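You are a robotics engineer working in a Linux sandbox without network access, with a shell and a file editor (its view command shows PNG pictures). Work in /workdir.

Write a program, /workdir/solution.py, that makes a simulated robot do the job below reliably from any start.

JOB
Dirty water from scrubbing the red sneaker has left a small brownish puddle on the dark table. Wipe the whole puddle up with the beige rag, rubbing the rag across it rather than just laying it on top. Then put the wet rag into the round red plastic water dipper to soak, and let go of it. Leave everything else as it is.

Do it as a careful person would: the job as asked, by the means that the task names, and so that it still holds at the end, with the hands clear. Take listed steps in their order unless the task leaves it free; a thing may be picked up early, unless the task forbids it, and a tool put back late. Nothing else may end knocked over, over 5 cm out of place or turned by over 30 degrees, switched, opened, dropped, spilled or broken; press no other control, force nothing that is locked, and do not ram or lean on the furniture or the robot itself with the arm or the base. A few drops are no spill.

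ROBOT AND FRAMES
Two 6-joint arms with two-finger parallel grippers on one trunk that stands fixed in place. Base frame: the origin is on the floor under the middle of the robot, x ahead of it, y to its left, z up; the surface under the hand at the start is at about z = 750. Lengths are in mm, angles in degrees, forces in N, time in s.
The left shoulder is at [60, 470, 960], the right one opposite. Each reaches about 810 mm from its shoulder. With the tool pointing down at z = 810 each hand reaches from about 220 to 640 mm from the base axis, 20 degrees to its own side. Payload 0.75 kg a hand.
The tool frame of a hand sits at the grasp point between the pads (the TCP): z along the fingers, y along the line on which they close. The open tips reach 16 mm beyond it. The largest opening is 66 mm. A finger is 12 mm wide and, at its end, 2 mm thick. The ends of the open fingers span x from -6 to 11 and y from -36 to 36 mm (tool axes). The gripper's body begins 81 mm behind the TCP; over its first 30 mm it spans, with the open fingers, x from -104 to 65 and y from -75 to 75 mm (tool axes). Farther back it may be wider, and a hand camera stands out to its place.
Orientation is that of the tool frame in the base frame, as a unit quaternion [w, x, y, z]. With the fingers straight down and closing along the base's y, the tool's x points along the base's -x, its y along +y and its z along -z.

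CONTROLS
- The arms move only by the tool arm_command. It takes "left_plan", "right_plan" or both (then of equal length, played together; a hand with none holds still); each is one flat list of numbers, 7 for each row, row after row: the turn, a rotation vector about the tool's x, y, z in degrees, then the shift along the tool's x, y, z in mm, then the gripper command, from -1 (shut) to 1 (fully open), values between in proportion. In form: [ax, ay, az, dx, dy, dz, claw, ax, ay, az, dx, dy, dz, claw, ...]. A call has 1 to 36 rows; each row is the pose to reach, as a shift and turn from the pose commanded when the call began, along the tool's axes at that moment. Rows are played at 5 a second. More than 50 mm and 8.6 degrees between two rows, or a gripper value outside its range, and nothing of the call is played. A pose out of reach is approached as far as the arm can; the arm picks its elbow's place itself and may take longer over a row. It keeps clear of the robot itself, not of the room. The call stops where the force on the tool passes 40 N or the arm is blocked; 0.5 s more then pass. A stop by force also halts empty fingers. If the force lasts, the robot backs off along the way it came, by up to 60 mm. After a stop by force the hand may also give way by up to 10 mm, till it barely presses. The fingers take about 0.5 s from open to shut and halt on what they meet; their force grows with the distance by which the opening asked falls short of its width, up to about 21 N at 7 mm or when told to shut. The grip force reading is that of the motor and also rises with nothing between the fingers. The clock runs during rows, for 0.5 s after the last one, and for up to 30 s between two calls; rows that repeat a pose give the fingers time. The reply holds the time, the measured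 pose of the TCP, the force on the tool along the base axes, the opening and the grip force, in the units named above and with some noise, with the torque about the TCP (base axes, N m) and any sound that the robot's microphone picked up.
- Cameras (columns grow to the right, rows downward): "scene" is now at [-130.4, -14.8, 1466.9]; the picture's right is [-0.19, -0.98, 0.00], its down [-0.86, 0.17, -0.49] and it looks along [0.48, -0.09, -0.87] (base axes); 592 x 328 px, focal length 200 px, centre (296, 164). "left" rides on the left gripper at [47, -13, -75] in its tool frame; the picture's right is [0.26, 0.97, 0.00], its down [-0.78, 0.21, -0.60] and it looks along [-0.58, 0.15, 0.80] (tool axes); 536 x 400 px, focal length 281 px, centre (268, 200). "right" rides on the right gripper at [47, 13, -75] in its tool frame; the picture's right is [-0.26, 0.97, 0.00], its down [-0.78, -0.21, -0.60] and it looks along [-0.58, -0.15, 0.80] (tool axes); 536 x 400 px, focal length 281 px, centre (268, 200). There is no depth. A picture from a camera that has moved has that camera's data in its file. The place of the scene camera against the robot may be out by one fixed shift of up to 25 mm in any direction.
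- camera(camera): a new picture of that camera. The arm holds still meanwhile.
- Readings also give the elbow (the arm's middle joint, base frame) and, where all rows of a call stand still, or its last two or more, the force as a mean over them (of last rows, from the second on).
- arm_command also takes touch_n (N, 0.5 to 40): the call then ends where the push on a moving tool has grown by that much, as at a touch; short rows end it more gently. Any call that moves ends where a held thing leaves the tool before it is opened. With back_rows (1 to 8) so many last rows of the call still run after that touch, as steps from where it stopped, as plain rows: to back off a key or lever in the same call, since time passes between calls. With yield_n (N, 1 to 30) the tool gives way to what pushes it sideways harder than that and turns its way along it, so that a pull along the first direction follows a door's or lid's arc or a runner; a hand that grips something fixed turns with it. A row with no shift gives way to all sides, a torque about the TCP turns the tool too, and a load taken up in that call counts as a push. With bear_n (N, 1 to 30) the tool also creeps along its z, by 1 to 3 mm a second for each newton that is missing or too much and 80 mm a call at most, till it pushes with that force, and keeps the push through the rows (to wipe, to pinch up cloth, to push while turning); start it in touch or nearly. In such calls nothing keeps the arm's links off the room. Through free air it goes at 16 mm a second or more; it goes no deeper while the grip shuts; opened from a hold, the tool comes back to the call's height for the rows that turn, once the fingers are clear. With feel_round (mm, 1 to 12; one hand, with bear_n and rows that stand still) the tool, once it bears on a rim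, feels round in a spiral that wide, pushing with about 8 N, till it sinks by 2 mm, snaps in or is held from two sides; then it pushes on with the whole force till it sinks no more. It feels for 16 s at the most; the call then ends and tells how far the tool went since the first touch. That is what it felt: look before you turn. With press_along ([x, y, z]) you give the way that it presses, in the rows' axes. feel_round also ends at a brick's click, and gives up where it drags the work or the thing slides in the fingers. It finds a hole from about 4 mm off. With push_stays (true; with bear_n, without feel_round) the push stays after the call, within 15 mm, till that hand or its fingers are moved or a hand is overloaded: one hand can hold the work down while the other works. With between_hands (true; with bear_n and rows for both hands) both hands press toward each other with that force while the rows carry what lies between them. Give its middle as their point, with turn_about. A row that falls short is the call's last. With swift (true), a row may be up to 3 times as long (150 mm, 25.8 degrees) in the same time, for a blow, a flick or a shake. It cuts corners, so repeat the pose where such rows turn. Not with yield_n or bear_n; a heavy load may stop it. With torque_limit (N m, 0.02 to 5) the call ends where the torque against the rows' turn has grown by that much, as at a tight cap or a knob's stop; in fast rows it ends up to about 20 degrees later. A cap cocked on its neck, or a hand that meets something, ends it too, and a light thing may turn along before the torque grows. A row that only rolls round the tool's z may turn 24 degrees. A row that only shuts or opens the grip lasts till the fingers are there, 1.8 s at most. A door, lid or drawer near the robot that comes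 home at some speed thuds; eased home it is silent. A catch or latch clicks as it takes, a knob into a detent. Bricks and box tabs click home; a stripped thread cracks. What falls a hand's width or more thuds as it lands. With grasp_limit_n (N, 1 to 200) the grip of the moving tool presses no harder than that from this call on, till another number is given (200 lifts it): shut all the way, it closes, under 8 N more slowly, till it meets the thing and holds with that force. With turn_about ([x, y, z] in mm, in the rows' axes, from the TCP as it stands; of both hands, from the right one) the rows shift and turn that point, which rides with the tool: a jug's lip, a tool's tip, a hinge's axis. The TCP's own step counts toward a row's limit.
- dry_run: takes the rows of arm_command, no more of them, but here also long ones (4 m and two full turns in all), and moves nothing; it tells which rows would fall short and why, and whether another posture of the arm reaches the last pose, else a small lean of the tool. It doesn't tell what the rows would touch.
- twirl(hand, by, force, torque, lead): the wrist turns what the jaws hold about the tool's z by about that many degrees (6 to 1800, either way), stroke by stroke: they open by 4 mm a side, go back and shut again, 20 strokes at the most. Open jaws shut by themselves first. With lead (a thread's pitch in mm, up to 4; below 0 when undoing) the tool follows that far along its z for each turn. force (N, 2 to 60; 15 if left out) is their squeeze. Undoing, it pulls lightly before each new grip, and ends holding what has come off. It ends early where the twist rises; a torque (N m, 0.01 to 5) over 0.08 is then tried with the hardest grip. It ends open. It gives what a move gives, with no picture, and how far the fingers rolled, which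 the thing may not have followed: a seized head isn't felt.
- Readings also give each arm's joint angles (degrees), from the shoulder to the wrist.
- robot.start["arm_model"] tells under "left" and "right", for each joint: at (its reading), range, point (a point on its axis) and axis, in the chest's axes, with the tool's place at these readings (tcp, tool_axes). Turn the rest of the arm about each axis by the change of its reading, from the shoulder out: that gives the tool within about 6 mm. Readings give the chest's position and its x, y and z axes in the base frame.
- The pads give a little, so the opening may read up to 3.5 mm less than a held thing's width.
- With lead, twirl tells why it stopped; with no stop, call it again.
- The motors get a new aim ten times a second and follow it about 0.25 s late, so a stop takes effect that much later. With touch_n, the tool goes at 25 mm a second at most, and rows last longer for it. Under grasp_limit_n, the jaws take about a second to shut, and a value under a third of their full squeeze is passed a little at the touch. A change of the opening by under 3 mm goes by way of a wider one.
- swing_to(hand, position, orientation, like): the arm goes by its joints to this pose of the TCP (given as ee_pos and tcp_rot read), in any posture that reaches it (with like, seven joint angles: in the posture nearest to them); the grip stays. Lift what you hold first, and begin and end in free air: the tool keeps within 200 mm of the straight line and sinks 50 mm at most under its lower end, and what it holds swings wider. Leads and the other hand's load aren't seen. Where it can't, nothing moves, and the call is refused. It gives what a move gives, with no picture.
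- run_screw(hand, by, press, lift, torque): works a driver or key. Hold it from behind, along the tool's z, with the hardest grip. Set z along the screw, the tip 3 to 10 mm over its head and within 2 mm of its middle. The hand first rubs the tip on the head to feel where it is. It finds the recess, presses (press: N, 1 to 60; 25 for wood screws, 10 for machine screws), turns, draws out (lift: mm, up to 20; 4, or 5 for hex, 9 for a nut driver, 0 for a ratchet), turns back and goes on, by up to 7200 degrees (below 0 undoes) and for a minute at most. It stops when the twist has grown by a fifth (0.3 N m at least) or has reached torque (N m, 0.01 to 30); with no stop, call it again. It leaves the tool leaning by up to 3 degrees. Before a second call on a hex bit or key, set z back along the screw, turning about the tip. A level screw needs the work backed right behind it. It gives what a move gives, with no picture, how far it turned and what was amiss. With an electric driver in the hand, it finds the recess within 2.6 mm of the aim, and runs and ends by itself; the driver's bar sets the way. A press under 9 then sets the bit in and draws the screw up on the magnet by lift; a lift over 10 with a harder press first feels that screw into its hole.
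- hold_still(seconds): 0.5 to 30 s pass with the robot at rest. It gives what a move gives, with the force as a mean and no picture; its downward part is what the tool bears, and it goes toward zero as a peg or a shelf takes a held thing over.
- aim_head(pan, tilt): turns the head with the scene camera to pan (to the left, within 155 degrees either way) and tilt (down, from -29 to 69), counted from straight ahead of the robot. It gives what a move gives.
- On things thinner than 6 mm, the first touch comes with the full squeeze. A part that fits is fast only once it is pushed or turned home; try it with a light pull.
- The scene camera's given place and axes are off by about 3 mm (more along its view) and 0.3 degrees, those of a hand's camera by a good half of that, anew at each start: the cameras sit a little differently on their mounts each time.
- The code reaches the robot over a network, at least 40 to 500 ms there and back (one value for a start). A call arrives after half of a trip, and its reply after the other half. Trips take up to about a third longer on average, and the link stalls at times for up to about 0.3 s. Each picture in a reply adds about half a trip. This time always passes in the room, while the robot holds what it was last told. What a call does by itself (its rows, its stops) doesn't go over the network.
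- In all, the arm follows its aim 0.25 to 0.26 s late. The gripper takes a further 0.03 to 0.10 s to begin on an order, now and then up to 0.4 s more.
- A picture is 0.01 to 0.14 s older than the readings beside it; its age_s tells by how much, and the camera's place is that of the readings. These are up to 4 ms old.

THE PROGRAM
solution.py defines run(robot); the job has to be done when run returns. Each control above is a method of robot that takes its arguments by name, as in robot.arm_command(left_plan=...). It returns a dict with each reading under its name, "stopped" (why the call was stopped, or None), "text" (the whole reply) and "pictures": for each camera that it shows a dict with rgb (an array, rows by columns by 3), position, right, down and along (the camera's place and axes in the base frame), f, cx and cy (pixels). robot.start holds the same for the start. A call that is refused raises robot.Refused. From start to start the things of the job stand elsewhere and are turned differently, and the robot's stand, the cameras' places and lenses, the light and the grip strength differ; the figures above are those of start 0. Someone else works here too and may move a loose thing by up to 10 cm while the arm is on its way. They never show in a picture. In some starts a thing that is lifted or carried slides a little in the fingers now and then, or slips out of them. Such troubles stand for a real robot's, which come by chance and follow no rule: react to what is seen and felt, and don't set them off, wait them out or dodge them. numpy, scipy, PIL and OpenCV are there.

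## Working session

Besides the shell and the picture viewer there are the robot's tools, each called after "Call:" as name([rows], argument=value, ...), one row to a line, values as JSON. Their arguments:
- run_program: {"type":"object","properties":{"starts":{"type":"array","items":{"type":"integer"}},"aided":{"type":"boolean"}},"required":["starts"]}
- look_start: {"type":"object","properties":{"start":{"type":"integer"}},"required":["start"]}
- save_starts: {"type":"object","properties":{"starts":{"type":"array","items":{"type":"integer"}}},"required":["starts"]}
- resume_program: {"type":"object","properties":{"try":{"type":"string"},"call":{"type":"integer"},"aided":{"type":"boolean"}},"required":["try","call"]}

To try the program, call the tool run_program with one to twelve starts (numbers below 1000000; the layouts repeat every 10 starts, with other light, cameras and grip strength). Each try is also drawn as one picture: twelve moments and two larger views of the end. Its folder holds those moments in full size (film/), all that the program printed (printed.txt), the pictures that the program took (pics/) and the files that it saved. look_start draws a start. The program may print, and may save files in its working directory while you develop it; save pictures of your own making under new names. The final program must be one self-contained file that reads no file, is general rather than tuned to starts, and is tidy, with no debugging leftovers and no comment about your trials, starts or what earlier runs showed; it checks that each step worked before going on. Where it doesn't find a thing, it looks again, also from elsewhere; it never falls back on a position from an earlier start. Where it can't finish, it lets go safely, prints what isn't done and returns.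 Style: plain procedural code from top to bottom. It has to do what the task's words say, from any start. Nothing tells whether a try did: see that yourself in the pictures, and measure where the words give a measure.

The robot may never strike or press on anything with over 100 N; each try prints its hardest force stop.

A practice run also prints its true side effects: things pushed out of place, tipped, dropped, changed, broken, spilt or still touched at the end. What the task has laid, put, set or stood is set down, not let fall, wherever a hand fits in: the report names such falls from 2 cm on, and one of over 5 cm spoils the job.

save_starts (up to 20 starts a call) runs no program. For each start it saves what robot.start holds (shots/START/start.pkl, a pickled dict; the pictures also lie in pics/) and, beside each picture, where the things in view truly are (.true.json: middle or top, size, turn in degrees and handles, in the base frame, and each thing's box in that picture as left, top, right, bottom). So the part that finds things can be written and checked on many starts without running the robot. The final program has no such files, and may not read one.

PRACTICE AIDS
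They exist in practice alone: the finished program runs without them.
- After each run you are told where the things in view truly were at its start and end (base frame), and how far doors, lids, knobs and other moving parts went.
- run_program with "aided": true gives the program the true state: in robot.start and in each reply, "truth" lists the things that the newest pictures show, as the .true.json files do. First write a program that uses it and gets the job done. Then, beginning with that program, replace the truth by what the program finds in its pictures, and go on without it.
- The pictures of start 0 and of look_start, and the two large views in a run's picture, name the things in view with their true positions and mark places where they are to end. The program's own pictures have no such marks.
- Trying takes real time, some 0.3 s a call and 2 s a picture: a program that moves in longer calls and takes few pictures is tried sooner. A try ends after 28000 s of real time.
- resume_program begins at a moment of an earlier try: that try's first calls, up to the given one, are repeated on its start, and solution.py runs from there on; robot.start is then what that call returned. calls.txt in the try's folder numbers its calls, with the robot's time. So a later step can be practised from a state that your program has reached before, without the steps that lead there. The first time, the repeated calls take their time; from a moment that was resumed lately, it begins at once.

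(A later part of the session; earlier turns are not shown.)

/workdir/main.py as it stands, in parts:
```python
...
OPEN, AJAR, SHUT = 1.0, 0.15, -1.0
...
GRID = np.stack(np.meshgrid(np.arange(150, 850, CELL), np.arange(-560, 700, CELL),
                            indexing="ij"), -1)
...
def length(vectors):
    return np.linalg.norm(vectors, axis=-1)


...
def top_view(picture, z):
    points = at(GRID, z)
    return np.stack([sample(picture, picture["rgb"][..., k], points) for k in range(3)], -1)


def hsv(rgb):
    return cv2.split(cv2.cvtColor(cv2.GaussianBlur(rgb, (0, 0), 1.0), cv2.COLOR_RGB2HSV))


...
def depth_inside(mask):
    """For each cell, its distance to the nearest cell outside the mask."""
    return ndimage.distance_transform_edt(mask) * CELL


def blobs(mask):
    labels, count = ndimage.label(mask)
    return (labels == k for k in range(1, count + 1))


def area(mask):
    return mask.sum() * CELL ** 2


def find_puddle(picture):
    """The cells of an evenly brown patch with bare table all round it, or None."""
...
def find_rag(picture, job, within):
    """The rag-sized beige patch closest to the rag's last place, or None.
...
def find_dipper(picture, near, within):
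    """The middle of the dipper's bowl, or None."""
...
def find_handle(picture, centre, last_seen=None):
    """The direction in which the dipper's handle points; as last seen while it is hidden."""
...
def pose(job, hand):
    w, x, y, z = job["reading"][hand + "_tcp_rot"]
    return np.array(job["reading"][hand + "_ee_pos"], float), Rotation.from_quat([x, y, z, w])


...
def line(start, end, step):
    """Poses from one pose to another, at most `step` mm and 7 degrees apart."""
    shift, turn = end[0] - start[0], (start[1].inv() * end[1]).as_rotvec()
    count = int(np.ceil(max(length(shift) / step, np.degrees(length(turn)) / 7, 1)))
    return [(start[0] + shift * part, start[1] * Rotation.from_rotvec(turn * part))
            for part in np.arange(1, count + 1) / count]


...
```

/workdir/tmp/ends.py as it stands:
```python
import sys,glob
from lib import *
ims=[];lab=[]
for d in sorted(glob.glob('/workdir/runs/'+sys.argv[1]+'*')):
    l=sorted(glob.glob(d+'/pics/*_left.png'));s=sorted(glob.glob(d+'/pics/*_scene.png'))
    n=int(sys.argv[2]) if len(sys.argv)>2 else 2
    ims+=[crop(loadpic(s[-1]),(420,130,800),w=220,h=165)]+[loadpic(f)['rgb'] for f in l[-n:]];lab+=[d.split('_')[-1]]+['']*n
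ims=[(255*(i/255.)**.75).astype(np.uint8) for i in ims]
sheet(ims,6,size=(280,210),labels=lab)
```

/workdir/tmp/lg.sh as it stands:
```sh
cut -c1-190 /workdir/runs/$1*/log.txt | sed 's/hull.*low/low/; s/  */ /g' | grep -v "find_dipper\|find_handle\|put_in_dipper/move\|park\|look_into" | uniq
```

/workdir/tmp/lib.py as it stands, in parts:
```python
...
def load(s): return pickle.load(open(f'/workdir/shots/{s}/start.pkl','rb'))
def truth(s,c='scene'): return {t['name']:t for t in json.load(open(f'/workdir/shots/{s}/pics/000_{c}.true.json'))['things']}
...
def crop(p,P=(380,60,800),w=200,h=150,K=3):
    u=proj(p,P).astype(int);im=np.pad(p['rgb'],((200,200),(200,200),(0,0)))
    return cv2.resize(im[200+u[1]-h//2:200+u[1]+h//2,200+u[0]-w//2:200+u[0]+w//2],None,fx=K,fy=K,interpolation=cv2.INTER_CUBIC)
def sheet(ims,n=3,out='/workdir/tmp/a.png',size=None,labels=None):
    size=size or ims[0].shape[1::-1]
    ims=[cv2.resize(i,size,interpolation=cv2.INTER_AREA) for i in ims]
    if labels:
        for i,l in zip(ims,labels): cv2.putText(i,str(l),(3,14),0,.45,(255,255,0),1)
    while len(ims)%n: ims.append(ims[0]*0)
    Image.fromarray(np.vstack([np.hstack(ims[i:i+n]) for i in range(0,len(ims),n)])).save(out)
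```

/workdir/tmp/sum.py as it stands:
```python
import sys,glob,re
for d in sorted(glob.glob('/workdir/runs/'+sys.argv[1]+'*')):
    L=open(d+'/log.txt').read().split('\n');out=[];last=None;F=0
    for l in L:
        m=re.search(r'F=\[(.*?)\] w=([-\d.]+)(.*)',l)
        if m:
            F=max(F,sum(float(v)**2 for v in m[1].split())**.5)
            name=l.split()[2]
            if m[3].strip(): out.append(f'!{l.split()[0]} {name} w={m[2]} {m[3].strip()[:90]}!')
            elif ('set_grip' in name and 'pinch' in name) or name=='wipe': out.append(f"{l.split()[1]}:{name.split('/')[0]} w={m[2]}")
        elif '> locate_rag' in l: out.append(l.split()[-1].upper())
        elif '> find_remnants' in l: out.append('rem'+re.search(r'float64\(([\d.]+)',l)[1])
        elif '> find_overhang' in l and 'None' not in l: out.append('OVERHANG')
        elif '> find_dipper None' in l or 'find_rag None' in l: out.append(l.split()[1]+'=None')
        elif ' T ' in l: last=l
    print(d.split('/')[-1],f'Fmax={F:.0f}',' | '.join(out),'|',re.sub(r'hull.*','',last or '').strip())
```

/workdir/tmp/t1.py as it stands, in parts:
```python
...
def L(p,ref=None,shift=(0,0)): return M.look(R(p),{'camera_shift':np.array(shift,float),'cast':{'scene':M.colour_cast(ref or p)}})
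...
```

Call:
resume_program(try="006_start1", call=27, aided=true)

```text
start 1: the program ran to its end; ended at 119 s after 42 calls; force stops 0; side effects: none; picture: runs/016_start1/film.png
truly, at the start (base frame, mm): beige rag middle [342.0, -122.0, 767.0], its own corners [[364.0, -101.0, 752.0], [438.0, -111.0, 760.0], [262.0, -225.0, 759.0], [295.0, -59.0, 753.0]], 41% lying open; red water dipper middle [467.0, 283.0, 812.0], turned -98.0 degrees; black-bristled shoe brush middle [481.0, -81.0, 768.0], turned -108.0 degrees; brass wire brush middle [472.0, -251.0, 760.0], turned -83.0 degrees; black detail brush middle [495.0, -274.0, 760.0], turned -85.0 degrees; right red sneaker middle [435.0, -347.0, 801.0], turned -41.0 degrees
truly, at the end (base frame, mm): beige rag middle [468.0, 356.0, 788.0], its own corners [[430.0, 357.0, 756.0], [466.0, 368.0, 757.0], [500.0, 309.0, 757.0], [460.0, 323.0, 757.0]], 19% lying open; red water dipper middle [462.0, 284.0, 812.0], turned -101.0 degrees; soap pump middle [399.0, -598.0, 912.0], slid to -0.0 (shut 0.0, open 10.0); pump top middle [398.0, -594.0, 823.0], turned -90.0 degrees; right red sneaker middle [435.0, -347.0, 801.0], turned -41.0 degrees; blue scrubbing brush middle [289.0, -503.0, 765.0], turned -111.0 degrees; soap pump bottle middle [398.0, -594.0, 813.0], turned -90.0 degrees; white cleaner spray button middle [492.0, -589.0, 856.0], slid to -0.0 (shut 0.0, open 4.0); clear spray cap middle [492.0, -589.0, 848.0], turned -90.0 degrees; white spray cap middle [489.0, -632.0, 867.0], turned -102.0 degrees; white cleaner spray middle [492.0, -589.0, 798.0], turned -90.0 degrees; brass wire brush middle [472.0, -251.0, 760.0], turned -83.0 degrees; waterproofing spray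 can middle [489.0, -632.0, 805.0], turned -102.0 degrees; black detail brush middle [495.0, -274.0, 760.0], turned -85.0 degrees; inner lace end middle [597.0, -408.0, 783.0]
truly, parts that move: soap pump slides from 0 (shut) to 10 (open) mm: -0 at the start, -0 to -0 on the way, -0 at the end; white cleaner spray button slides from 0 (shut) to 4 (open) mm: -0 at the start, -0 to -0 on the way, -0 at the end
Done: the puddle is wiped up and the rag is in the dipper.
shift [-10.  -6.] wipes 1
```

```bash
cd /workdir && sh tmp/lg.sh 016 | grep "pinch_.*set_grip\|locate_rag\|stopped" | cut -c1-150 | head -40
```

```text
 > locate_rag edge
 78.1 l pinch_overhang/set_grip n=4 aim=[442 184 874] p=[442 184 872] yaw=-100 lean=0 F=[-7 6 2] w=43.4 
 88.8 l pinch_overhang/set_grip n=4 aim=[442 186 885] p=[444 184 891] yaw=-100 lean=1 F=[ 8 -7 -3] w=6.6 
 > locate_rag dipper
```

```bash
cd /workdir && cp main.py tmp/main_v7.py && cat main.py tmp/dbg.py > solution.py && python -m pyflakes main.py 2>&1 | head; awk 'length>100' main.py
```

```text
python3.13: No module named pyflakes
```

Call:
run_program(starts=[20,21,22,23,24,25,26,27,28,29], aided=false)

```text
start 20: the program ran to its end; ended at 102 s after 76 calls; force stops 0; side effects: none; picture: runs/017_start20/film.png
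truly, at the start (base frame, mm): beige rag middle [342.0, -172.0, 767.0], its own corners [[364.0, -151.0, 752.0], [438.0, -161.0, 760.0], [262.0, -275.0, 759.0], [295.0, -109.0, 753.0]], 41% lying open; red water dipper middle [428.0, 327.0, 812.0], turned -179.0 degrees; black-bristled shoe brush middle [481.0, -131.0, 768.0], turned -108.0 degrees; brass wire brush middle [472.0, -301.0, 760.0], turned -83.0 degrees; black detail brush middle [495.0, -324.0, 760.0], turned -85.0 degrees
truly, at the end (base frame, mm): beige rag middle [494.0, 336.0, 787.0], its own corners [[450.0, 333.0, 757.0], [538.0, 316.0, 757.0], [481.0, 302.0, 772.0], [440.0, 306.0, 793.0]], 18% lying open; red water dipper middle [428.0, 327.0, 812.0], turned -179.0 degrees; right red sneaker middle [435.0, -397.0, 801.0], turned -41.0 degrees; soap pump middle [399.0, -648.0, 912.0], slid to -0.0 (shut 0.0, open 10.0); pump top middle [398.0, -644.0, 823.0], turned -90.0 degrees; blue scrubbing brush middle [289.0, -553.0, 765.0], turned -111.0 degrees; soap pump bottle middle [398.0, -644.0, 813.0], turned -90.0 degrees; clear spray cap middle [492.0, -639.0, 848.0], turned -90.0 degrees; brass wire brush middle [472.0, -301.0, 760.0], turned -83.0 degrees; black detail brush middle [495.0, -324.0, 760.0], turned -85.0 degrees; white spray cap middle [489.0, -682.0, 867.0], turned -102.0 degrees; white cleaner spray middle [492.0, -639.0, 798.0], turned -90.0 degrees
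truly, parts that move: soap pump slides from 0 (shut) to 10 (open) mm: -0 at the start, -0 to -0 on the way, -0 at the end
Done: the puddle is wiped up and the rag is in the dipper.
shift [1. 6.] wipes 1

start 21: the program ran to its end; ended at 108 s after 54 calls; force stops 0; side effects: none; picture: runs/017_start21/film.png
truly, at the start (base frame, mm): beige rag middle [342.0, -122.0, 767.0], its own corners [[364.0, -101.0, 752.0], [438.0, -111.0, 760.0], [262.0, -225.0, 759.0], [295.0, -59.0, 753.0]], 41% lying open; red water dipper middle [467.0, 283.0, 812.0], turned -98.0 degrees; black-bristled shoe brush middle [481.0, -81.0, 768.0], turned -108.0 degrees; brass wire brush middle [472.0, -251.0, 760.0], turned -83.0 degrees; black detail brush middle [495.0, -274.0, 760.0], turned -85.0 degrees; right red sneaker middle [435.0, -347.0, 801.0], turned -41.0 degrees
truly, at the end (base frame, mm): beige rag middle [469.0, 361.0, 791.0], its own corners [[429.0, 385.0, 768.0], [520.0, 344.0, 757.0], [460.0, 348.0, 759.0], [413.0, 376.0, 841.0]], 17% lying open; red water dipper middle [467.0, 283.0, 812.0], turned -98.0 degrees; soap pump middle [399.0, -598.0, 912.0], slid to -0.0 (shut 0.0, open 10.0); pump top middle [398.0, -594.0, 823.0], turned -90.0 degrees; right red sneaker middle [435.0, -347.0, 801.0], turned -41.0 degrees; blue scrubbing brush middle [289.0, -503.0, 765.0], turned -111.0 degrees; soap pump bottle middle [398.0, -594.0, 813.0], turned -90.0 degrees; white cleaner spray button middle [492.0, -589.0, 856.0], slid to -0.0 (shut 0.0, open 4.0); clear spray cap middle [492.0, -589.0, 848.0], turned -90.0 degrees; white spray cap middle [489.0, -632.0, 867.0], turned -102.0 degrees; white cleaner spray middle [492.0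, -589.0, 798.0], turned -90.0 degrees; brass wire brush middle [472.0, -251.0, 760.0], turned -83.0 degrees; waterproofing spray can middle [489.0, -632.0, 805.0], turned -102.0 degrees; black detail brush middle [495.0, -274.0, 760.0], turned -85.0 degrees; inner lace end middle [597.0, -408.0, 783.0]
truly, parts that move: soap pump slides from 0 (shut) to 10 (open) mm: -0 at the start, -0 to -0 on the way, -0 at the end; white cleaner spray button slides from 0 (shut) to 4 (open) mm: -0 at the start, -0 to -0 on the way, -0 at the end
Done: the puddle is wiped up and the rag is in the dipper.
shift [-1. -1.] wipes 1

start 22: the program ran to its end; ended at 152 s after 72 calls; force stops 0; side effects: none; picture: runs/017_start22/film.png
truly, at the start (base frame, mm): beige rag middle [342.0, -222.0, 767.0], its own corners [[364.0, -201.0, 752.0], [438.0, -211.0, 760.0], [262.0, -325.0, 759.0], [295.0, -159.0, 753.0]], 41% lying open; red water dipper middle [621.0, 183.0, 812.0], turned -3.0 degrees; black-bristled shoe brush middle [481.0, -180.0, 768.0], turned -108.0 degrees
truly, at the end (base frame, mm): beige rag middle [558.0, 195.0, 784.0], its own corners [[511.0, 153.0, 757.0], [606.0, 170.0, 757.0], [528.0, 179.0, 763.0], [528.0, 239.0, 757.0]], 19% lying open; red water dipper middle [621.0, 183.0, 812.0], turned -3.0 degrees; right red sneaker middle [435.0, -446.0, 801.0], turned -41.0 degrees; soap pump middle [399.0, -698.0, 912.0], slid to -0.0 (shut 0.0, open 10.0); blue scrubbing brush middle [289.0, -603.0, 765.0], turned -111.0 degrees; pump top middle [398.0, -694.0, 823.0], turned -90.0 degrees; brass wire brush middle [472.0, -351.0, 760.0], turned -83.0 degrees; black detail brush middle [495.0, -374.0, 760.0], turned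 -85.0 degrees; soap pump bottle middle [398.0, -694.0, 813.0], turned -90.0 degrees; clear spray cap middle [492.0, -689.0, 848.0], turned -90.0 degrees; black polish lid middle [510.0, 660.0, 764.0], turned -80.0 degrees; blue-bristled block brush middle [558.0, -367.0, 767.0], turned 170.0 degrees; black-bristled shoe brush middle [481.0, -180.0, 768.0], turned -108.0 degrees
truly, parts that move: soap pump slides from 0 (shut) to 10 (open) mm: -0 at the start, -0 to -0 on the way, -0 at the end
Done: the puddle is wiped up and the rag is in the dipper.
shift [13.  3.] wipes 1

start 23: the program ran to its end; ended at 90 s after 54 calls; force stops 0; side effects: none; picture: runs/017_start23/film.png
truly, at the start (base frame, mm): beige rag middle [342.0, -122.0, 767.0], its own corners [[364.0, -101.0, 752.0], [438.0, -111.0, 760.0], [262.0, -225.0, 759.0], [295.0, -59.0, 753.0]], 41% lying open; red water dipper middle [517.0, 350.0, 812.0], turned 0.0 degrees; black-bristled shoe brush middle [481.0, -80.0, 768.0], turned -108.0 degrees; brass wire brush middle [472.0, -251.0, 760.0], turned -83.0 degrees; black detail brush middle [495.0, -274.0, 760.0], turned -85.0 degrees
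truly, at the end (base frame, mm): beige rag middle [440.0, 356.0, 788.0], its own corners [[442.0, 387.0, 757.0], [511.0, 352.0, 802.0], [476.0, 328.0, 756.0], [392.0, 332.0, 768.0]], 19% lying open; red water dipper middle [517.0, 350.0, 812.0], turned 0.0 degrees; soap pump middle [399.0, -598.0, 912.0], slid to -0.0 (shut 0.0, open 10.0); pump top middle [398.0, -594.0, 823.0], turned -90.0 degrees; right red sneaker middle [435.0, -346.0, 801.0], turned -41.0 degrees; blue scrubbing brush middle [289.0, -503.0, 765.0], turned -111.0 degrees; soap pump bottle middle [398.0, -594.0, 813.0], turned -90.0 degrees; clear spray cap middle [492.0, -589.0, 848.0], turned -90.0 degrees; white spray cap middle [489.0, -632.0, 867.0], turned -102.0 degrees; white cleaner spray middle [492.0, -589.0, 798.0], turned -90.0 degrees; brass wire brush middle [472.0, -251.0, 760.0], turned -83.0 degrees; black detail brush middle [495.0, -274.0, 760.0], turned -85.0 degrees; waterproofing spray can middle [489.0, -632.0, 805.0], turned -102.0 degrees; inner lace end middle [597.0, -408.0, 783.0]
truly, parts that move: soap pump slides from 0 (shut) to 10 (open) mm: -0 at the start, -0 to -0 on the way, -0 at the end
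Done: the puddle is wiped up and the rag is in the dipper.
shift [10.  0.] wipes 1

start 24: the program ran to its end; ended at 135 s after 76 calls; force stops 0; side effects: none; picture: runs/017_start24/film.png
truly, at the start (base frame, mm): beige rag middle [342.0, -172.0, 767.0], its own corners [[364.0, -151.0, 752.0], [438.0, -161.0, 760.0], [262.0, -275.0, 759.0], [295.0, -109.0, 753.0]], 41% lying open; red water dipper middle [571.0, 409.0, 812.0], turned 112.0 degrees; black-bristled shoe brush middle [481.0, -130.0, 768.0], turned -108.0 degrees; brass wire brush middle [472.0, -301.0, 760.0], turned -83.0 degrees
truly, at the end (base frame, mm): beige rag middle [603.0, 354.0, 791.0], its own corners [[601.0, 404.0, 764.0], [635.0, 387.0, 757.0], [603.0, 343.0, 757.0], [534.0, 354.0, 801.0]], 17% lying open; red water dipper middle [571.0, 409.0, 812.0], turned 112.0 degrees; right red sneaker middle [435.0, -396.0, 801.0], turned -41.0 degrees; soap pump middle [399.0, -648.0, 912.0], slid to -0.0 (shut 0.0, open 10.0); pump top middle [398.0, -644.0, 823.0], turned -90.0 degrees; blue scrubbing brush middle [289.0, -553.0, 765.0], turned -111.0 degrees; soap pump bottle middle [398.0, -644.0, 813.0], turned -90.0 degrees; brass wire brush middle [472.0, -301.0, 760.0], turned -83.0 degrees; white spray cap middle [489.0, -682.0, 867.0], turned -102.0 degrees; black detail brush middle [495.0, -324.0, 760.0], turned -85.0 degrees; white cleaner spray middle [492.0, -639.0, 798.0], turned -90.0 degrees; blue-bristled block brush middle [558.0, -317.0, 767.0], turned 170.0 degrees
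truly, parts that move: soap pump slides from 0 (shut) to 10 (open) mm: -0 at the start, -0 to -0 on the way, -0 at the end
Done: the puddle is wiped up and the rag is in the dipper.
shift [14. 17.] wipes 1

start 25: the program ran to its end; ended at 123 s after 70 calls; force stops 0; side effects: none; picture: runs/017_start25/film.png
truly, at the start (base frame, mm): beige rag middle [292.0, -222.0, 767.0], its own corners [[314.0, -201.0, 752.0], [388.0, -211.0, 760.0], [212.0, -325.0, 759.0], [245.0, -159.0, 753.0]], 41% lying open; red water dipper middle [391.0, 271.0, 812.0], turned -147.0 degrees; black-bristled shoe brush middle [431.0, -180.0, 768.0], turned -108.0 degrees; brass wire brush middle [422.0, -351.0, 760.0], turned -83.0 degrees; left black boot middle [626.0, -197.0, 835.0], turned 1.0 degrees
truly, at the end (base frame, mm): beige rag middle [443.0, 316.0, 795.0], its own corners [[423.0, 317.0, 768.0], [474.0, 257.0, 761.0], [408.0, 294.0, 757.0], [412.0, 276.0, 832.0]], 19% lying open; red water dipper middle [391.0, 271.0, 812.0], turned -147.0 degrees; right red sneaker middle [385.0, -446.0, 801.0], turned -41.0 degrees; soap pump middle [349.0, -698.0, 912.0], slid to -0.0 (shut 0.0, open 10.0); pump top middle [348.0, -694.0, 823.0], turned -90.0 degrees; blue scrubbing brush middle [239.0, -603.0, 765.0], turned -111.0 degrees; brass wire brush middle [422.0, -351.0, 760.0], turned -83.0 degrees; black detail brush middle [445.0, -374.0, 760.0], turned -85.0 degrees; black polish lid middle [460.0, 660.0, 764.0], turned -80.0 degrees; blue-bristled block brush middle [508.0, -367.0, 767.0], turned 170.0 degrees; clear spray cap middle [442.0, -689.0, 848.0], turned -90.0 degrees; soap pump bottle middle [348.0, -694.0, 813.0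], turned -90.0 degrees; inner lace end middle [547.0, -508.0, 783.0]; white spray cap middle [439.0, -732.0, 867.0], turned -102.0 degrees; black-bristled shoe brush middle [431.0, -180.0, 768.0], turned -108.0 degrees; boot lace end middle [598.0, -341.0, 818.0]
truly, parts that move: soap pump slides from 0 (shut) to 10 (open) mm: -0 at the start, -0 to -0 on the way, -0 at the end
Done: the puddle is wiped up and the rag is in the dipper.
shift [ 6. -1.] wipes 1

start 26: the program ran to its end; ended at 142 s after 72 calls; force stops 0; side effects: none; picture: runs/017_start26/film.png
truly, at the start (base frame, mm): beige rag middle [342.0, -172.0, 767.0], its own corners [[364.0, -151.0, 752.0], [438.0, -161.0, 760.0], [262.0, -275.0, 759.0], [295.0, -109.0, 753.0]], 41% lying open; red water dipper middle [541.0, 186.0, 812.0], turned -92.0 degrees; black-bristled shoe brush middle [481.0, -130.0, 768.0], turned -108.0 degrees; brass wire brush middle [472.0, -301.0, 760.0], turned -83.0 degrees; black detail brush middle [495.0, -324.0, 760.0], turned -85.0 degrees
truly, at the end (base frame, mm): beige rag middle [543.0, 265.0, 789.0], its own corners [[520.0, 308.0, 760.0], [587.0, 214.0, 775.0], [531.0, 262.0, 757.0], [481.0, 235.0, 814.0]], 20% lying open; red water dipper middle [541.0, 186.0, 812.0], turned -92.0 degrees; right red sneaker middle [435.0, -396.0, 801.0], turned -41.0 degrees; soap pump middle [399.0, -648.0, 912.0], slid to -0.0 (shut 0.0, open 10.0); pump top middle [398.0, -644.0, 823.0], turned -90.0 degrees; blue scrubbing brush middle [289.0, -553.0, 765.0], turned -111.0 degrees; soap pump bottle middle [398.0, -644.0, 813.0], turned -90.0 degrees; clear spray cap middle [492.0, -639.0, 848.0], turned -90.0 degrees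; brass wire brush middle [472.0, -301.0, 760.0], turned -83.0 degrees; white spray cap middle [489.0, -682.0, 867.0], turned -102.0 degrees; black detail brush middle [495.0, -324.0, 760.0], turned -85.0 degrees; white cleaner spray middle [492.0, -639.0, 798.0], turned -90.0 degrees; blue-bristled block brush middle [558.0, -317.0, 767.0], turned 170.0 degrees
truly, parts that move: soap pump slides from 0 (shut) to 10 (open) mm: -0 at the start, -0 to -0 on the way, -0 at the end
Done: the puddle is wiped up and the rag is in the dipper.
shift [7. 4.] wipes 1

start 27: the program ran to its end; ended at 131 s after 74 calls; force stops 0; side effects: none; picture: runs/017_start27/film.png
truly, at the start (base frame, mm): beige rag middle [342.0, -172.0, 767.0], its own corners [[364.0, -151.0, 752.0], [438.0, -161.0, 760.0], [262.0, -275.0, 759.0], [295.0, -109.0, 753.0]], 41% lying open; red water dipper middle [524.0, 392.0, 812.0], turned 28.0 degrees; black-bristled shoe brush middle [481.0, -131.0, 768.0], turned -108.0 degrees; brass wire brush middle [472.0, -301.0, 760.0], turned -83.0 degrees; black detail brush middle [495.0, -324.0, 760.0], turned -85.0 degrees
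truly, at the end (base frame, mm): beige rag middle [460.0, 368.0, 794.0], its own corners [[474.0, 345.0, 789.0], [519.0, 365.0, 757.0], [464.0, 380.0, 757.0], [402.0, 379.0, 814.0]], 16% lying open; red water dipper middle [524.0, 392.0, 812.0], turned 28.0 degrees; right red sneaker middle [435.0, -397.0, 801.0], turned -41.0 degrees; soap pump middle [399.0, -648.0, 912.0], slid to -0.0 (shut 0.0, open 10.0); pump top middle [398.0, -644.0, 823.0], turned -90.0 degrees; blue scrubbing brush middle [289.0, -553.0, 765.0], turned -111.0 degrees; soap pump bottle middle [398.0, -644.0, 813.0], turned -90.0 degrees; brass wire brush middle [472.0, -301.0, 760.0], turned -83.0 degrees; black detail brush middle [495.0, -324.0, 760.0], turned -85.0 degrees; white spray cap middle [489.0, -682.0, 867.0], turned -102.0 degrees; white cleaner spray middle [492.0, -639.0, 798.0], turned -90.0 degrees
truly, parts that move: soap pump slides from 0 (shut) to 10 (open) mm: -0 at the start, -0 to -0 on the way, -0 at the end
Done: the puddle is wiped up and the rag is in the dipper.
shift [ 8. 22.] wipes 1

start 28: the program ran to its end; ended at 141 s after 71 calls; force stops 0; side effects: none; picture: runs/017_start28/film.png
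truly, at the start (base frame, mm): beige rag middle [342.0, -222.0, 767.0], its own corners [[364.0, -201.0, 752.0], [438.0, -211.0, 760.0], [262.0, -325.0, 759.0], [295.0, -159.0, 753.0]], 41% lying open; red water dipper middle [580.0, 366.0, 812.0], turned 91.0 degrees; black-bristled shoe brush middle [481.0, -181.0, 768.0], turned -108.0 degrees; brass wire brush middle [472.0, -351.0, 760.0], turned -83.0 degrees
truly, at the end (base frame, mm): beige rag middle [585.0, 303.0, 793.0], its own corners [[568.0, 260.0, 771.0], [625.0, 260.0, 757.0], [581.0, 287.0, 757.0], [530.0, 340.0, 833.0]], 19% lying open; red water dipper middle [580.0, 366.0, 812.0], turned 91.0 degrees; right red sneaker middle [435.0, -447.0, 801.0], turned -41.0 degrees; soap pump middle [399.0, -698.0, 912.0], slid to -0.0 (shut 0.0, open 10.0); blue scrubbing brush middle [289.0, -603.0, 765.0], turned -111.0 degrees; pump top middle [398.0, -694.0, 823.0], turned -90.0 degrees; brass wire brush middle [472.0, -351.0, 760.0], turned -83.0 degrees; black detail brush middle [495.0, -374.0, 760.0], turned -85.0 degrees; soap pump bottle middle [398.0, -694.0, 813.0], turned -90.0 degrees; black polish lid middle [510.0, 660.0, 764.0], turned -80.0 degrees; blue-bristled block brush middle [558.0, -367.0, 767.0], turned 170.0 degrees
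truly, parts that move: soap pump slides from 0 (shut) to 10 (open) mm: -0 at the start, -0 to -0 on the way, -0 at the end
Done: the puddle is wiped up and the rag is in the dipper.
shift [22. -7.] wipes 1

start 29: the program ran to its end; ended at 142 s after 73 calls; force stops 0; side effects: none; picture: runs/017_start29/film.png
truly, at the start (base frame, mm): beige rag middle [342.0, -172.0, 767.0], its own corners [[364.0, -151.0, 752.0], [438.0, -161.0, 760.0], [262.0, -275.0, 759.0], [295.0, -109.0, 753.0]], 41% lying open; red water dipper middle [572.0, 377.0, 812.0], turned 95.0 degrees; black-bristled shoe brush middle [481.0, -131.0, 768.0], turned -108.0 degrees; brass wire brush middle [472.0, -301.0, 760.0], turned -83.0 degrees; black detail brush middle [495.0, -324.0, 760.0], turned -85.0 degrees; right red sneaker middle [435.0, -397.0, 801.0], turned -41.0 degrees
truly, at the end (base frame, mm): beige rag middle [589.0, 323.0, 794.0], its own corners [[608.0, 272.0, 771.0], [639.0, 321.0, 863.0], [577.0, 320.0, 758.0], [565.0, 362.0, 756.0]], 18% lying open; red water dipper middle [572.0, 377.0, 812.0], turned 95.0 degrees; right red sneaker middle [435.0, -397.0, 801.0], turned -41.0 degrees; soap pump middle [399.0, -648.0, 912.0], slid to -0.0 (shut 0.0, open 10.0); pump top middle [398.0, -644.0, 823.0], turned -90.0 degrees; blue scrubbing brush middle [289.0, -553.0, 765.0], turned -111.0 degrees; soap pump bottle middle [398.0, -644.0, 813.0], turned -90.0 degrees; clear spray cap middle [492.0, -639.0, 848.0], turned -90.0 degrees; brass wire brush middle [472.0, -301.0, 760.0], turned -83.0 degrees; black detail brush middle [495.0, -324.0, 760.0], turned -85.0 degrees; white spray cap middle [489.0, -682.0, 867.0], turned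 -102.0 degrees; white cleaner spray middle [492.0, -639.0, 798.0], turned -90.0 degrees; blue-bristled block brush middle [558.0, -317.0, 767.0], turned 170.0 degrees
truly, parts that move: soap pump slides from 0 (shut) to 10 (open) mm: -0 at the start, -0 to -0 on the way, -0 at the end
Done: the puddle is wiped up and the rag is in the dipper.
shift [33.  7.] wipes 1
```

```bash
cd /workdir/tmp && python sum.py 017; python ends.py 017 2
```

```text
017_start20 Fmax=27 TABLE | r:slide_rag_over w=8.7 | TABLE | l:pinch_rag w=7.7 | l:wipe w=6.6 | rem0.0 | DIPPER | 
017_start21 Fmax=26 TABLE | l:pinch_rag w=12.7 | l:wipe w=10.5 | rem0.0 | DIPPER | 
017_start22 Fmax=30 TABLE | r:slide_rag_over w=9.8 | TABLE | l:pinch_rag w=7.0 | l:wipe w=6.7 | rem0.0 | DIPPER | 
017_start23 Fmax=25 TABLE | l:pinch_rag w=8.8 | l:wipe w=8.3 | rem0.0 | DIPPER | 
017_start24 Fmax=29 TABLE | r:slide_rag_over w=9.2 | TABLE | l:pinch_rag w=10.8 | l:wipe w=10.4 | rem0.0 | DIPPER | 
017_start25 Fmax=27 TABLE | r:slide_rag_over w=7.5 | TABLE | l:pinch_rag w=9.4 | l:wipe w=8.7 | rem0.0 | DIPPER | 
017_start26 Fmax=29 TABLE | r:slide_rag_over w=9.9 | TABLE | l:pinch_rag w=7.6 | l:wipe w=7.6 | rem0.0 | DIPPER | 
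017_start27 Fmax=23 TABLE | r:slide_rag_over w=9.8 | TABLE | l:pinch_rag w=12.0 | l:wipe w=11.0 | rem0.0 | DIPPER | 
017_start28 Fmax=32 TABLE | r:slide_rag_over w=8.0 | TABLE | l:pinch_rag w=8.9 | l:wipe w=8.6 | rem0.0 | DIPPER | 
017_start29 Fmax=30 TABLE | r:slide_rag_over w=8.8 | TABLE | l:pinch_rag w=8.8 | l:wipe w=7.6 | rem0.0 | DIPPER | 
```

View /workdir/tmp/a.png

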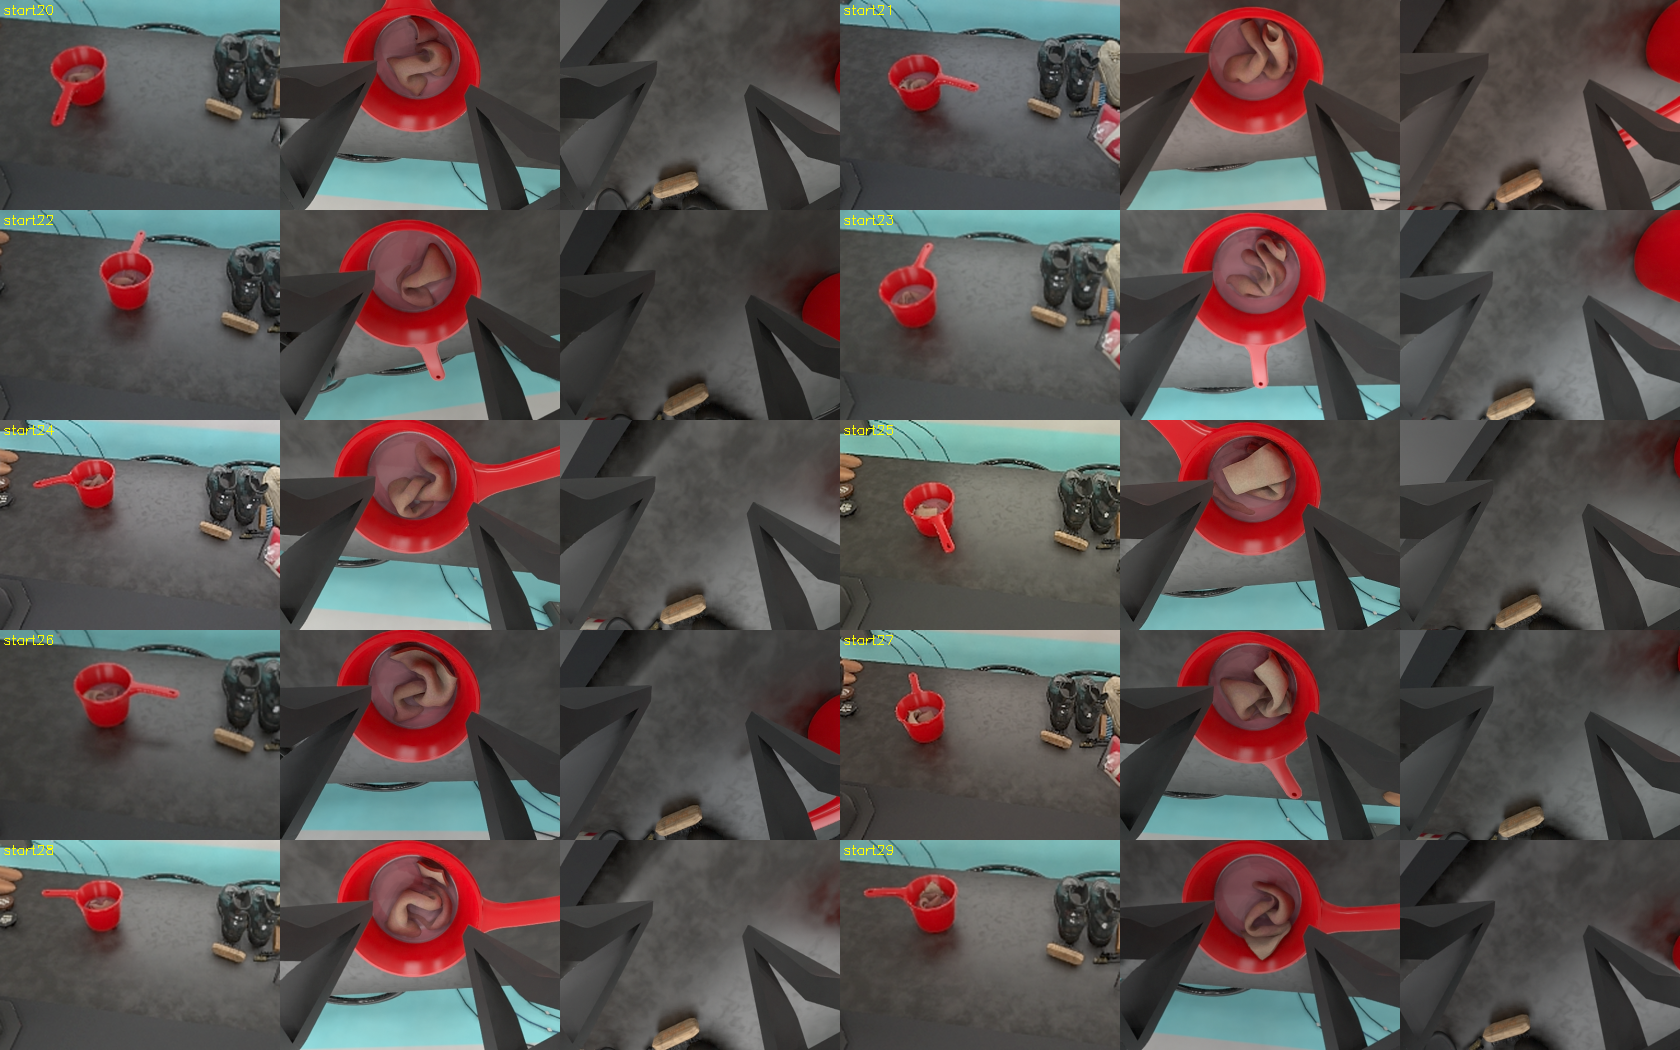

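Call:
save_starts(starts=[100,101,102,103,104,105,106,107,108,109,110,111,112,113,114,115,116,117,118,119])

```text
shots/100: start.pkl, pics/000_scene.true.json, pics/000_right.true.json, pics/000_left.true.json
shots/101: start.pkl, pics/000_scene.true.json, pics/000_right.true.json, pics/000_left.true.json
shots/102: start.pkl, pics/000_scene.true.json, pics/000_right.true.json, pics/000_left.true.json
shots/103: start.pkl, pics/000_scene.true.json, pics/000_right.true.json, pics/000_left.true.json
shots/104: start.pkl, pics/000_scene.true.json, pics/000_right.true.json, pics/000_left.true.json
shots/105: start.pkl, pics/000_scene.true.json, pics/000_right.true.json, pics/000_left.true.json
shots/106: start.pkl, pics/000_scene.true.json, pics/000_right.true.json, pics/000_left.true.json
shots/107: start.pkl, pics/000_scene.true.json, pics/000_right.true.json, pics/000_left.true.json
shots/108: start.pkl, pics/000_scene.true.json, pics/000_right.true.json, pics/000_left.true.json
shots/109: start.pkl, pics/000_scene.true.json, pics/000_right.true.json, pics/000_left.true.json
shots/110: start.pkl, pics/000_scene.true.json, pics/000_right.true.json, pics/000_left.true.json
shots/111: start.pkl, pics/000_scene.true.json, pics/000_right.true.json, pics/000_left.true.json
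shots/112: start.pkl, pics/000_scene.true.json, pics/000_right.true.json, pics/000_left.true.json
shots/113: start.pkl, pics/000_scene.true.json, pics/000_right.true.json, pics/000_left.true.json
shots/114: start.pkl, pics/000_scene.true.json, pics/000_right.true.json, pics/000_left.true.json
shots/115: start.pkl, pics/000_scene.true.json, pics/000_right.true.json, pics/000_left.true.json
shots/116: start.pkl, pics/000_scene.true.json, pics/000_right.true.json, pics/000_left.true.json
shots/117: start.pkl, pics/000_scene.true.json, pics/000_right.true.json, pics/000_left.true.json
shots/118: start.pkl, pics/000_scene.true.json, pics/000_right.true.json, pics/000_left.true.json
shots/119: start.pkl, pics/000_scene.true.json, pics/000_right.true.json, pics/000_left.true.json
```

Call:
save_starts(starts=[120,121,122,123,124,125,126,127,128,129,130,131,132,133,134,135,136,137,138,139])

```text
shots/120: start.pkl, pics/000_scene.true.json, pics/000_right.true.json, pics/000_left.true.json
shots/121: start.pkl, pics/000_scene.true.json, pics/000_right.true.json, pics/000_left.true.json
shots/122: start.pkl, pics/000_scene.true.json, pics/000_right.true.json, pics/000_left.true.json
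shots/123: start.pkl, pics/000_scene.true.json, pics/000_right.true.json, pics/000_left.true.json
shots/124: start.pkl, pics/000_scene.true.json, pics/000_right.true.json, pics/000_left.true.json
shots/125: start.pkl, pics/000_scene.true.json, pics/000_right.true.json, pics/000_left.true.json
shots/126: start.pkl, pics/000_scene.true.json, pics/000_right.true.json, pics/000_left.true.json
shots/127: start.pkl, pics/000_scene.true.json, pics/000_right.true.json, pics/000_left.true.json
shots/128: start.pkl, pics/000_scene.true.json, pics/000_right.true.json, pics/000_left.true.json
shots/129: start.pkl, pics/000_scene.true.json, pics/000_right.true.json, pics/000_left.true.json
shots/130: start.pkl, pics/000_scene.true.json, pics/000_right.true.json, pics/000_left.true.json
shots/131: start.pkl, pics/000_scene.true.json, pics/000_right.true.json, pics/000_left.true.json
shots/132: start.pkl, pics/000_scene.true.json, pics/000_right.true.json, pics/000_left.true.json
shots/133: start.pkl, pics/000_scene.true.json, pics/000_right.true.json, pics/000_left.true.json
shots/134: start.pkl, pics/000_scene.true.json, pics/000_right.true.json, pics/000_left.true.json
shots/135: start.pkl, pics/000_scene.true.json, pics/000_right.true.json, pics/000_left.true.json
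shots/136: start.pkl, pics/000_scene.true.json, pics/000_right.true.json, pics/000_left.true.json
shots/137: start.pkl, pics/000_scene.true.json, pics/000_right.true.json, pics/000_left.true.json
shots/138: start.pkl, pics/000_scene.true.json, pics/000_right.true.json, pics/000_left.true.json
shots/139: start.pkl, pics/000_scene.true.json, pics/000_right.true.json, pics/000_left.true.json
```

Call:
save_starts(starts=[140,141,142,143,144,145,146,147,148,149,150,151,152,153,154,155,156,157,158,159])

```text
shots/140: start.pkl, pics/000_scene.true.json, pics/000_right.true.json, pics/000_left.true.json
shots/141: start.pkl, pics/000_scene.true.json, pics/000_right.true.json, pics/000_left.true.json
shots/142: start.pkl, pics/000_scene.true.json, pics/000_right.true.json, pics/000_left.true.json
shots/143: start.pkl, pics/000_scene.true.json, pics/000_right.true.json, pics/000_left.true.json
shots/144: start.pkl, pics/000_scene.true.json, pics/000_right.true.json, pics/000_left.true.json
shots/145: start.pkl, pics/000_scene.true.json, pics/000_right.true.json, pics/000_left.true.json
shots/146: start.pkl, pics/000_scene.true.json, pics/000_right.true.json, pics/000_left.true.json
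shots/147: start.pkl, pics/000_scene.true.json, pics/000_right.true.json, pics/000_left.true.json
shots/148: start.pkl, pics/000_scene.true.json, pics/000_right.true.json, pics/000_left.true.json
shots/149: start.pkl, pics/000_scene.true.json, pics/000_right.true.json, pics/000_left.true.json
shots/150: start.pkl, pics/000_scene.true.json, pics/000_right.true.json, pics/000_left.true.json
shots/151: start.pkl, pics/000_scene.true.json, pics/000_right.true.json, pics/000_left.true.json
shots/152: start.pkl, pics/000_scene.true.json, pics/000_right.true.json, pics/000_left.true.json
shots/153: start.pkl, pics/000_scene.true.json, pics/000_right.true.json, pics/000_left.true.json
shots/154: start.pkl, pics/000_scene.true.json, pics/000_right.true.json, pics/000_left.true.json
shots/155: start.pkl, pics/000_scene.true.json, pics/000_right.true.json, pics/000_left.true.json
shots/156: start.pkl, pics/000_scene.true.json, pics/000_right.true.json, pics/000_left.true.json
shots/157: start.pkl, pics/000_scene.true.json, pics/000_right.true.json, pics/000_left.true.json
shots/158: start.pkl, pics/000_scene.true.json, pics/000_right.true.json, pics/000_left.true.json
shots/159: start.pkl, pics/000_scene.true.json, pics/000_right.true.json, pics/000_left.true.json
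```

```bash
cd /workdir/tmp && cat > t7.py <<'EOF'
import sys,time,os;sys.path.insert(0,'/workdir')
from lib import *
import main as M,glob
from scipy import ndimage
from t1 import L
from multiprocessing import Pool
def misfits(picture):
    hue, saturation, value = M.hsv(M.top_view(picture, M.TABLE_Z))
    coloured = (saturation > 0.18) & (saturation * value > 15)
    brown = coloured & (hue > 10) & (hue < 36) & (saturation < 0.55);o=[]
    for patch in M.blobs(ndimage.binary_opening(brown, iterations=2)):
        if not 800 < M.area(patch) < 12000: continue
        away = M.depth_inside(~patch);core = M.depth_inside(patch) > 5
        t=(abs(np.median(hue[core]) - 24) / 5, value[core].std() / value[core].mean() / 0.06, coloured[(away > 10) & (away < 35)].mean() / 0.15)
        o.append((sum(t),np.median(hue[core]),np.median(saturation[core]),np.median((saturation*value)[core])))
    return sorted(o)
def f(s):
    p=L(load(s)['pictures']['scene']);t=truth(s)
    rc=np.array(t['beige rag']['centre'][:2])
    D=M.find_dipper(p,[520,250],350)
    if D is None or 'red water dipper' not in t: return f'{s} no dipper {D}'
    d=t['red water dipper'];a=np.radians(d['yaw']);c=np.array(d['centre'][:2])-71.5*np.array([np.cos(a),np.sin(a)])
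    h=M.find_handle(p,D);P=M.find_puddle(p);m=misfits(p)
    if P is None: return f'{s} no puddle {np.round(m[:2],2).tolist()}'
    pc=M.GRID[P].mean(0);job=dict(dipper=D,handle=h,puddle=P,rag=pc);r=M.find_rag(p,job,450)
    if r is None: return f'{s} no rag'
    I=lambda v:','.join(str(int(round(x))) for x in v)
    return f"{s} d{I(D-c)} h{(round(np.degrees(np.arctan2(h[1],h[0]))-d['yaw'])+180)%360-180} p{I(pc-rc-(D-c))} {M.area(P)/100:.0f} m{m[0][0]:.1f}/{m[1][0] if len(m)>1 else 99:.0f} H{m[0][1]:.0f} S{m[0][2]:.2f} C{m[0][3]:.0f} r{I(r[0]-rc-(D-c))} {M.area(r[1])/1000:.0f}"
if __name__=='__main__':
    print('\n'.join(Pool(4).map(f,eval(sys.argv[1]))))
EOF
python t7.py "range(100,160)"
```

```text
100 d-6,-11 h-1 p-36,279 48 m0.7/5 H24 S0.36 C47 r-6,-2 33
101 d-1,-4 h-2 p-42,277 51 m0.9/4 H23 S0.41 C35 r-11,-4 27
102 d-2,-7 h-157 p-39,279 47 m0.6/4 H24 S0.36 C41 r-10,-1 28
103 d-16,-2 h0 p-44,277 49 m0.7/5 H24 S0.37 C38 r-13,-4 27
104 d-15,3 h3 p-40,273 47 m0.5/5 H24 S0.37 C38 r-10,-9 27
105 d-6,-1 h2 p-39,277 49 m0.6/6 H24 S0.37 C40 r-1,-2 25
106 d-5,3 h-3 p-39,280 49 m0.7/5 H24 S0.38 C39 r-9,-3 27
107 d-9,-8 h2 p-44,277 46 m0.6/4 H24 S0.37 C37 r-13,-2 27
108 d-24,-5 h-1 p-35,274 47 m0.6/5 H24 S0.37 C43 r-3,-6 27
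109 d-13,-1 h5 p-35,274 46 m0.6/5 H24 S0.36 C37 r-1,-7 26
110 d-13,8 h-1 p-37,276 47 m0.6/5 H24 S0.37 C39 r-4,-6 27
111 d-18,-4 h-2 p-41,280 51 m0.8/5 H24 S0.38 C42 r-12,-2 28
112 d-23,3 h-157 p-41,276 45 m0.5/4 H24 S0.38 C35 r-9,-6 25
113 d-12,-8 h0 p-45,275 49 m0.8/4 H23 S0.37 C41 r-14,-8 28
114 d-23,3 h3 p-32,279 44 m0.5/6 H24 S0.36 C40 r-2,1 26
115 d-8,-11 h-3 p-38,278 48 m0.5/3 H24 S0.37 C38 r-2,-2 25
116 d-19,-1 h-3 p-38,278 47 m0.6/5 H24 S0.37 C38 r-8,-4 27
117 d-13,1 h-3 p-44,277 49 m0.7/5 H24 S0.37 C42 r-12,-4 28
118 d-22,-2 h-1 p-36,278 48 m0.7/6 H24 S0.37 C44 r-5,-1 33
119 d-15,-5 h5 p-33,277 46 m0.6/5 H24 S0.36 C40 r-2,-1 27
120 d-15,2 h-1 p-36,277 48 m0.7/4 H24 S0.37 C38 r-4,-5 29
121 d-1,-4 h-2 p-40,280 51 m0.8/6 H24 S0.38 C47 r-9,-2 26
122 d-20,2 h-157 p-38,276 48 m0.7/6 H24 S0.37 C43 r-7,-5 27
123 d-4,-2 h0 p-46,276 47 m0.7/4 H23 S0.38 C36 r-15,-6 26
124 d-12,-11 h3 p-34,275 47 m0.7/5 H23 S0.36 C37 r-3,-5 29
125 d-22,-13 h2 p-37,280 49 m0.7/4 H24 S0.37 C41 r0,2 25
126 d-19,-14 h-3 p-37,279 48 m0.6/6 H24 S0.37 C38 r-8,-1 27
127 d-10,5 h2 p-43,280 49 m0.8/6 H24 S0.37 C43 r-12,0 28
128 d-12,-5 h4 p-39,272 47 m0.8/5 H23 S0.36 C38 r-7,-8 28
129 d-5,-5 h0 p-37,273 47 m0.6/5 H24 S0.37 C37 r-4,-8 27
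130 d-4,-8 h-1 p-39,276 47 m0.7/5 H24 S0.36 C38 r-8,-7 28
131 d-8,-6 h-2 p-38,281 52 m0.9/4 H23 S0.38 C46 r-9,0 26
132 d-39,14 h-157 p-17,266 47 m0.6/6 H24 S0.38 C38 r12,-12 26
133 d-2,9 h0 p-45,276 48 m0.7/5 H24 S0.37 C40 r-14,-4 27
134 d-14,-10 h3 p-39,274 47 m0.5/5 H24 S0.38 C36 r-8,-8 27
135 d-22,-9 h2 p-40,278 50 m0.6/3 H24 S0.37 C37 r-5,1 26
136 d-27,-5 h2 p-34,279 47 m0.7/5 H23 S0.37 C37 r-2,0 27
137 d-8,12 h2 p-45,276 47 m0.6/4 H24 S0.37 C37 r-14,-5 27
138 d-17,11 h-1 p-35,274 48 m0.6/6 H24 S0.37 C46 r-2,-7 29
139 d-30,-2 h0 p-36,273 46 m0.5/5 H24 S0.37 C40 r-4,-6 26
140 d-8,6 h-1 p-38,277 49 m0.7/2 H24 S0.37 C40 r-6,-6 29
141 d-10,0 h-2 p-41,276 50 m0.7/5 H24 S0.38 C38 r-10,-8 27
142 d-9,2 h-162 p-39,277 48 m0.7/3 H24 S0.36 C42 r-8,-3 33
143 d-12,0 h0 p-41,280 48 m0.9/4 H23 S0.37 C36 r-13,2 27
144 d-18,-12 h3 p-34,275 46 m0.6/5 H24 S0.37 C36 r-4,-6 27
145 d-25,0 h2 p-39,277 49 m0.6/5 H24 S0.37 C35 r-2,-1 26
146 d2,-13 h-3 p-38,278 47 m0.5/4 H24 S0.37 C37 r-6,-5 27
147 d-8,-6 h2 p-41,280 46 m0.6/6 H24 S0.36 C40 r-9,1 28
148 d-24,-5 h4 p-37,274 46 m0.6/5 H24 S0.37 C43 r-5,-3 27
149 d-4,-7 h0 p-38,276 48 m0.7/5 H23 S0.38 C40 r-8,-4 27
150 d-23,7 h-1 p-37,281 48 m0.7/5 H24 S0.36 C40 r-9,3 28
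151 d-19,-4 h-2 p-40,281 50 m0.7/5 H24 S0.38 C39 r-11,1 26
152 d-10,-3 h-162 p-37,277 47 m0.8/3 H23 S0.36 C45 r-5,-3 33
153 d-8,5 h0 p-47,278 47 m0.7/5 H24 S0.37 C37 r-20,-3 28
154 d-15,-8 h3 p-37,276 44 m0.5/4 H24 S0.37 C36 r-7,-5 26
155 d-16,-13 h2 p-39,279 49 m0.7/4 H24 S0.37 C53 r-4,2 27
156 d-7,-1 h2 p-35,281 49 m0.9/3 H23 S0.37 C41 r-5,1 29
157 d-28,-6 h172 p-43,278 46 m0.5/5 H24 S0.37 C37 r-12,-4 26
158 d-20,2 h4 p-39,274 46 m0.5/5 H24 S0.37 C35 r-9,-5 27
159 d-28,-9 h0 p-32,276 45 m0.6/5 H24 S0.37 C35 r-1,-2 26
```

```bash
cd /workdir/tmp && for r in 22 23 27; do grep "find_handle" ../runs/017_start$r/log.txt | awk '{printf $3" "}'; echo; done; python -c "
from lib import *
S=[132,157,122,140]
sheet([crop(load(s)['pictures']['scene'],(450,180,820),w=160,h=120) for s in S],4,size=(320,240),labels=S)"
```

```text
-5 -5 -5 -5 -5 -5 -5 -5 -5 -5 -5 -5 -5 
0 0 0 0 0 0 0 0 0 0 0 
30 30 30 30 30 30 30 30 30 30 30 30 30 
```

View /workdir/tmp/a.png

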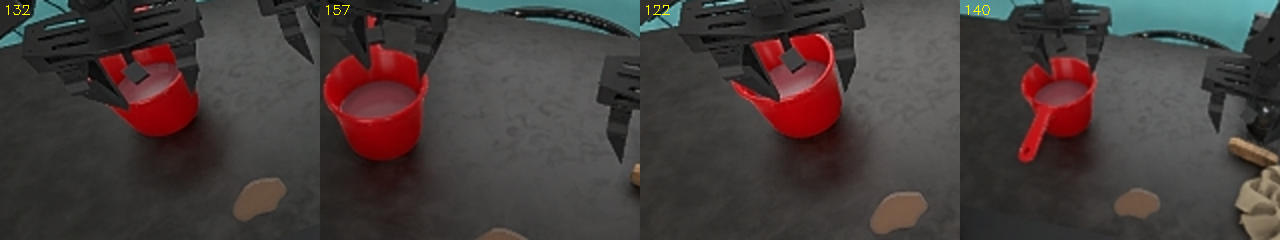

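```bash
cd /workdir && cat > tmp/inj.py <<'EOF'

# ---- practice fault injection
_cnt={}
def _blind(name,n):
    f=globals()[name]
    def g(*a,**k):
        _cnt[name]=_cnt.get(name,0)+1
        return None if _cnt[name]<=n else f(*a,**k)
    globals()[name]=g
_blind('find_rag',3);_blind('find_puddle',3);_blind('find_dipper',3)
_fr=find_remnants
def find_remnants(p,job):
    _cnt['fr']=_cnt.get('fr',0)+1
    return _fr(p,job) if _cnt['fr']>1 else length(GRID-GRID[job['puddle']].mean(0)-[20,30])<8
_p0=play
def play(robot,job,hand,poses,press=False):
    if press and len(poses)>50 and 'w' not in _cnt:
        _cnt['w']=1
        _p0(robot,job,hand,poses[:9],True)
        job['grip'][hand]=OPEN;_p0(robot,job,hand,[pose(job,hand)]*4)
        p,R=pose(job,hand);_p0(robot,job,hand,line((p,R),(p+[0,0,90],R),30))
        job['grip'][hand]=SHUT;_p0(robot,job,hand,[pose(job,hand)]*5)
        return False
    return _p0(robot,job,hand,poses,press)
EOF
cat main.py tmp/inj.py tmp/dbg.py > solution.py
```

```text
(no output)
```

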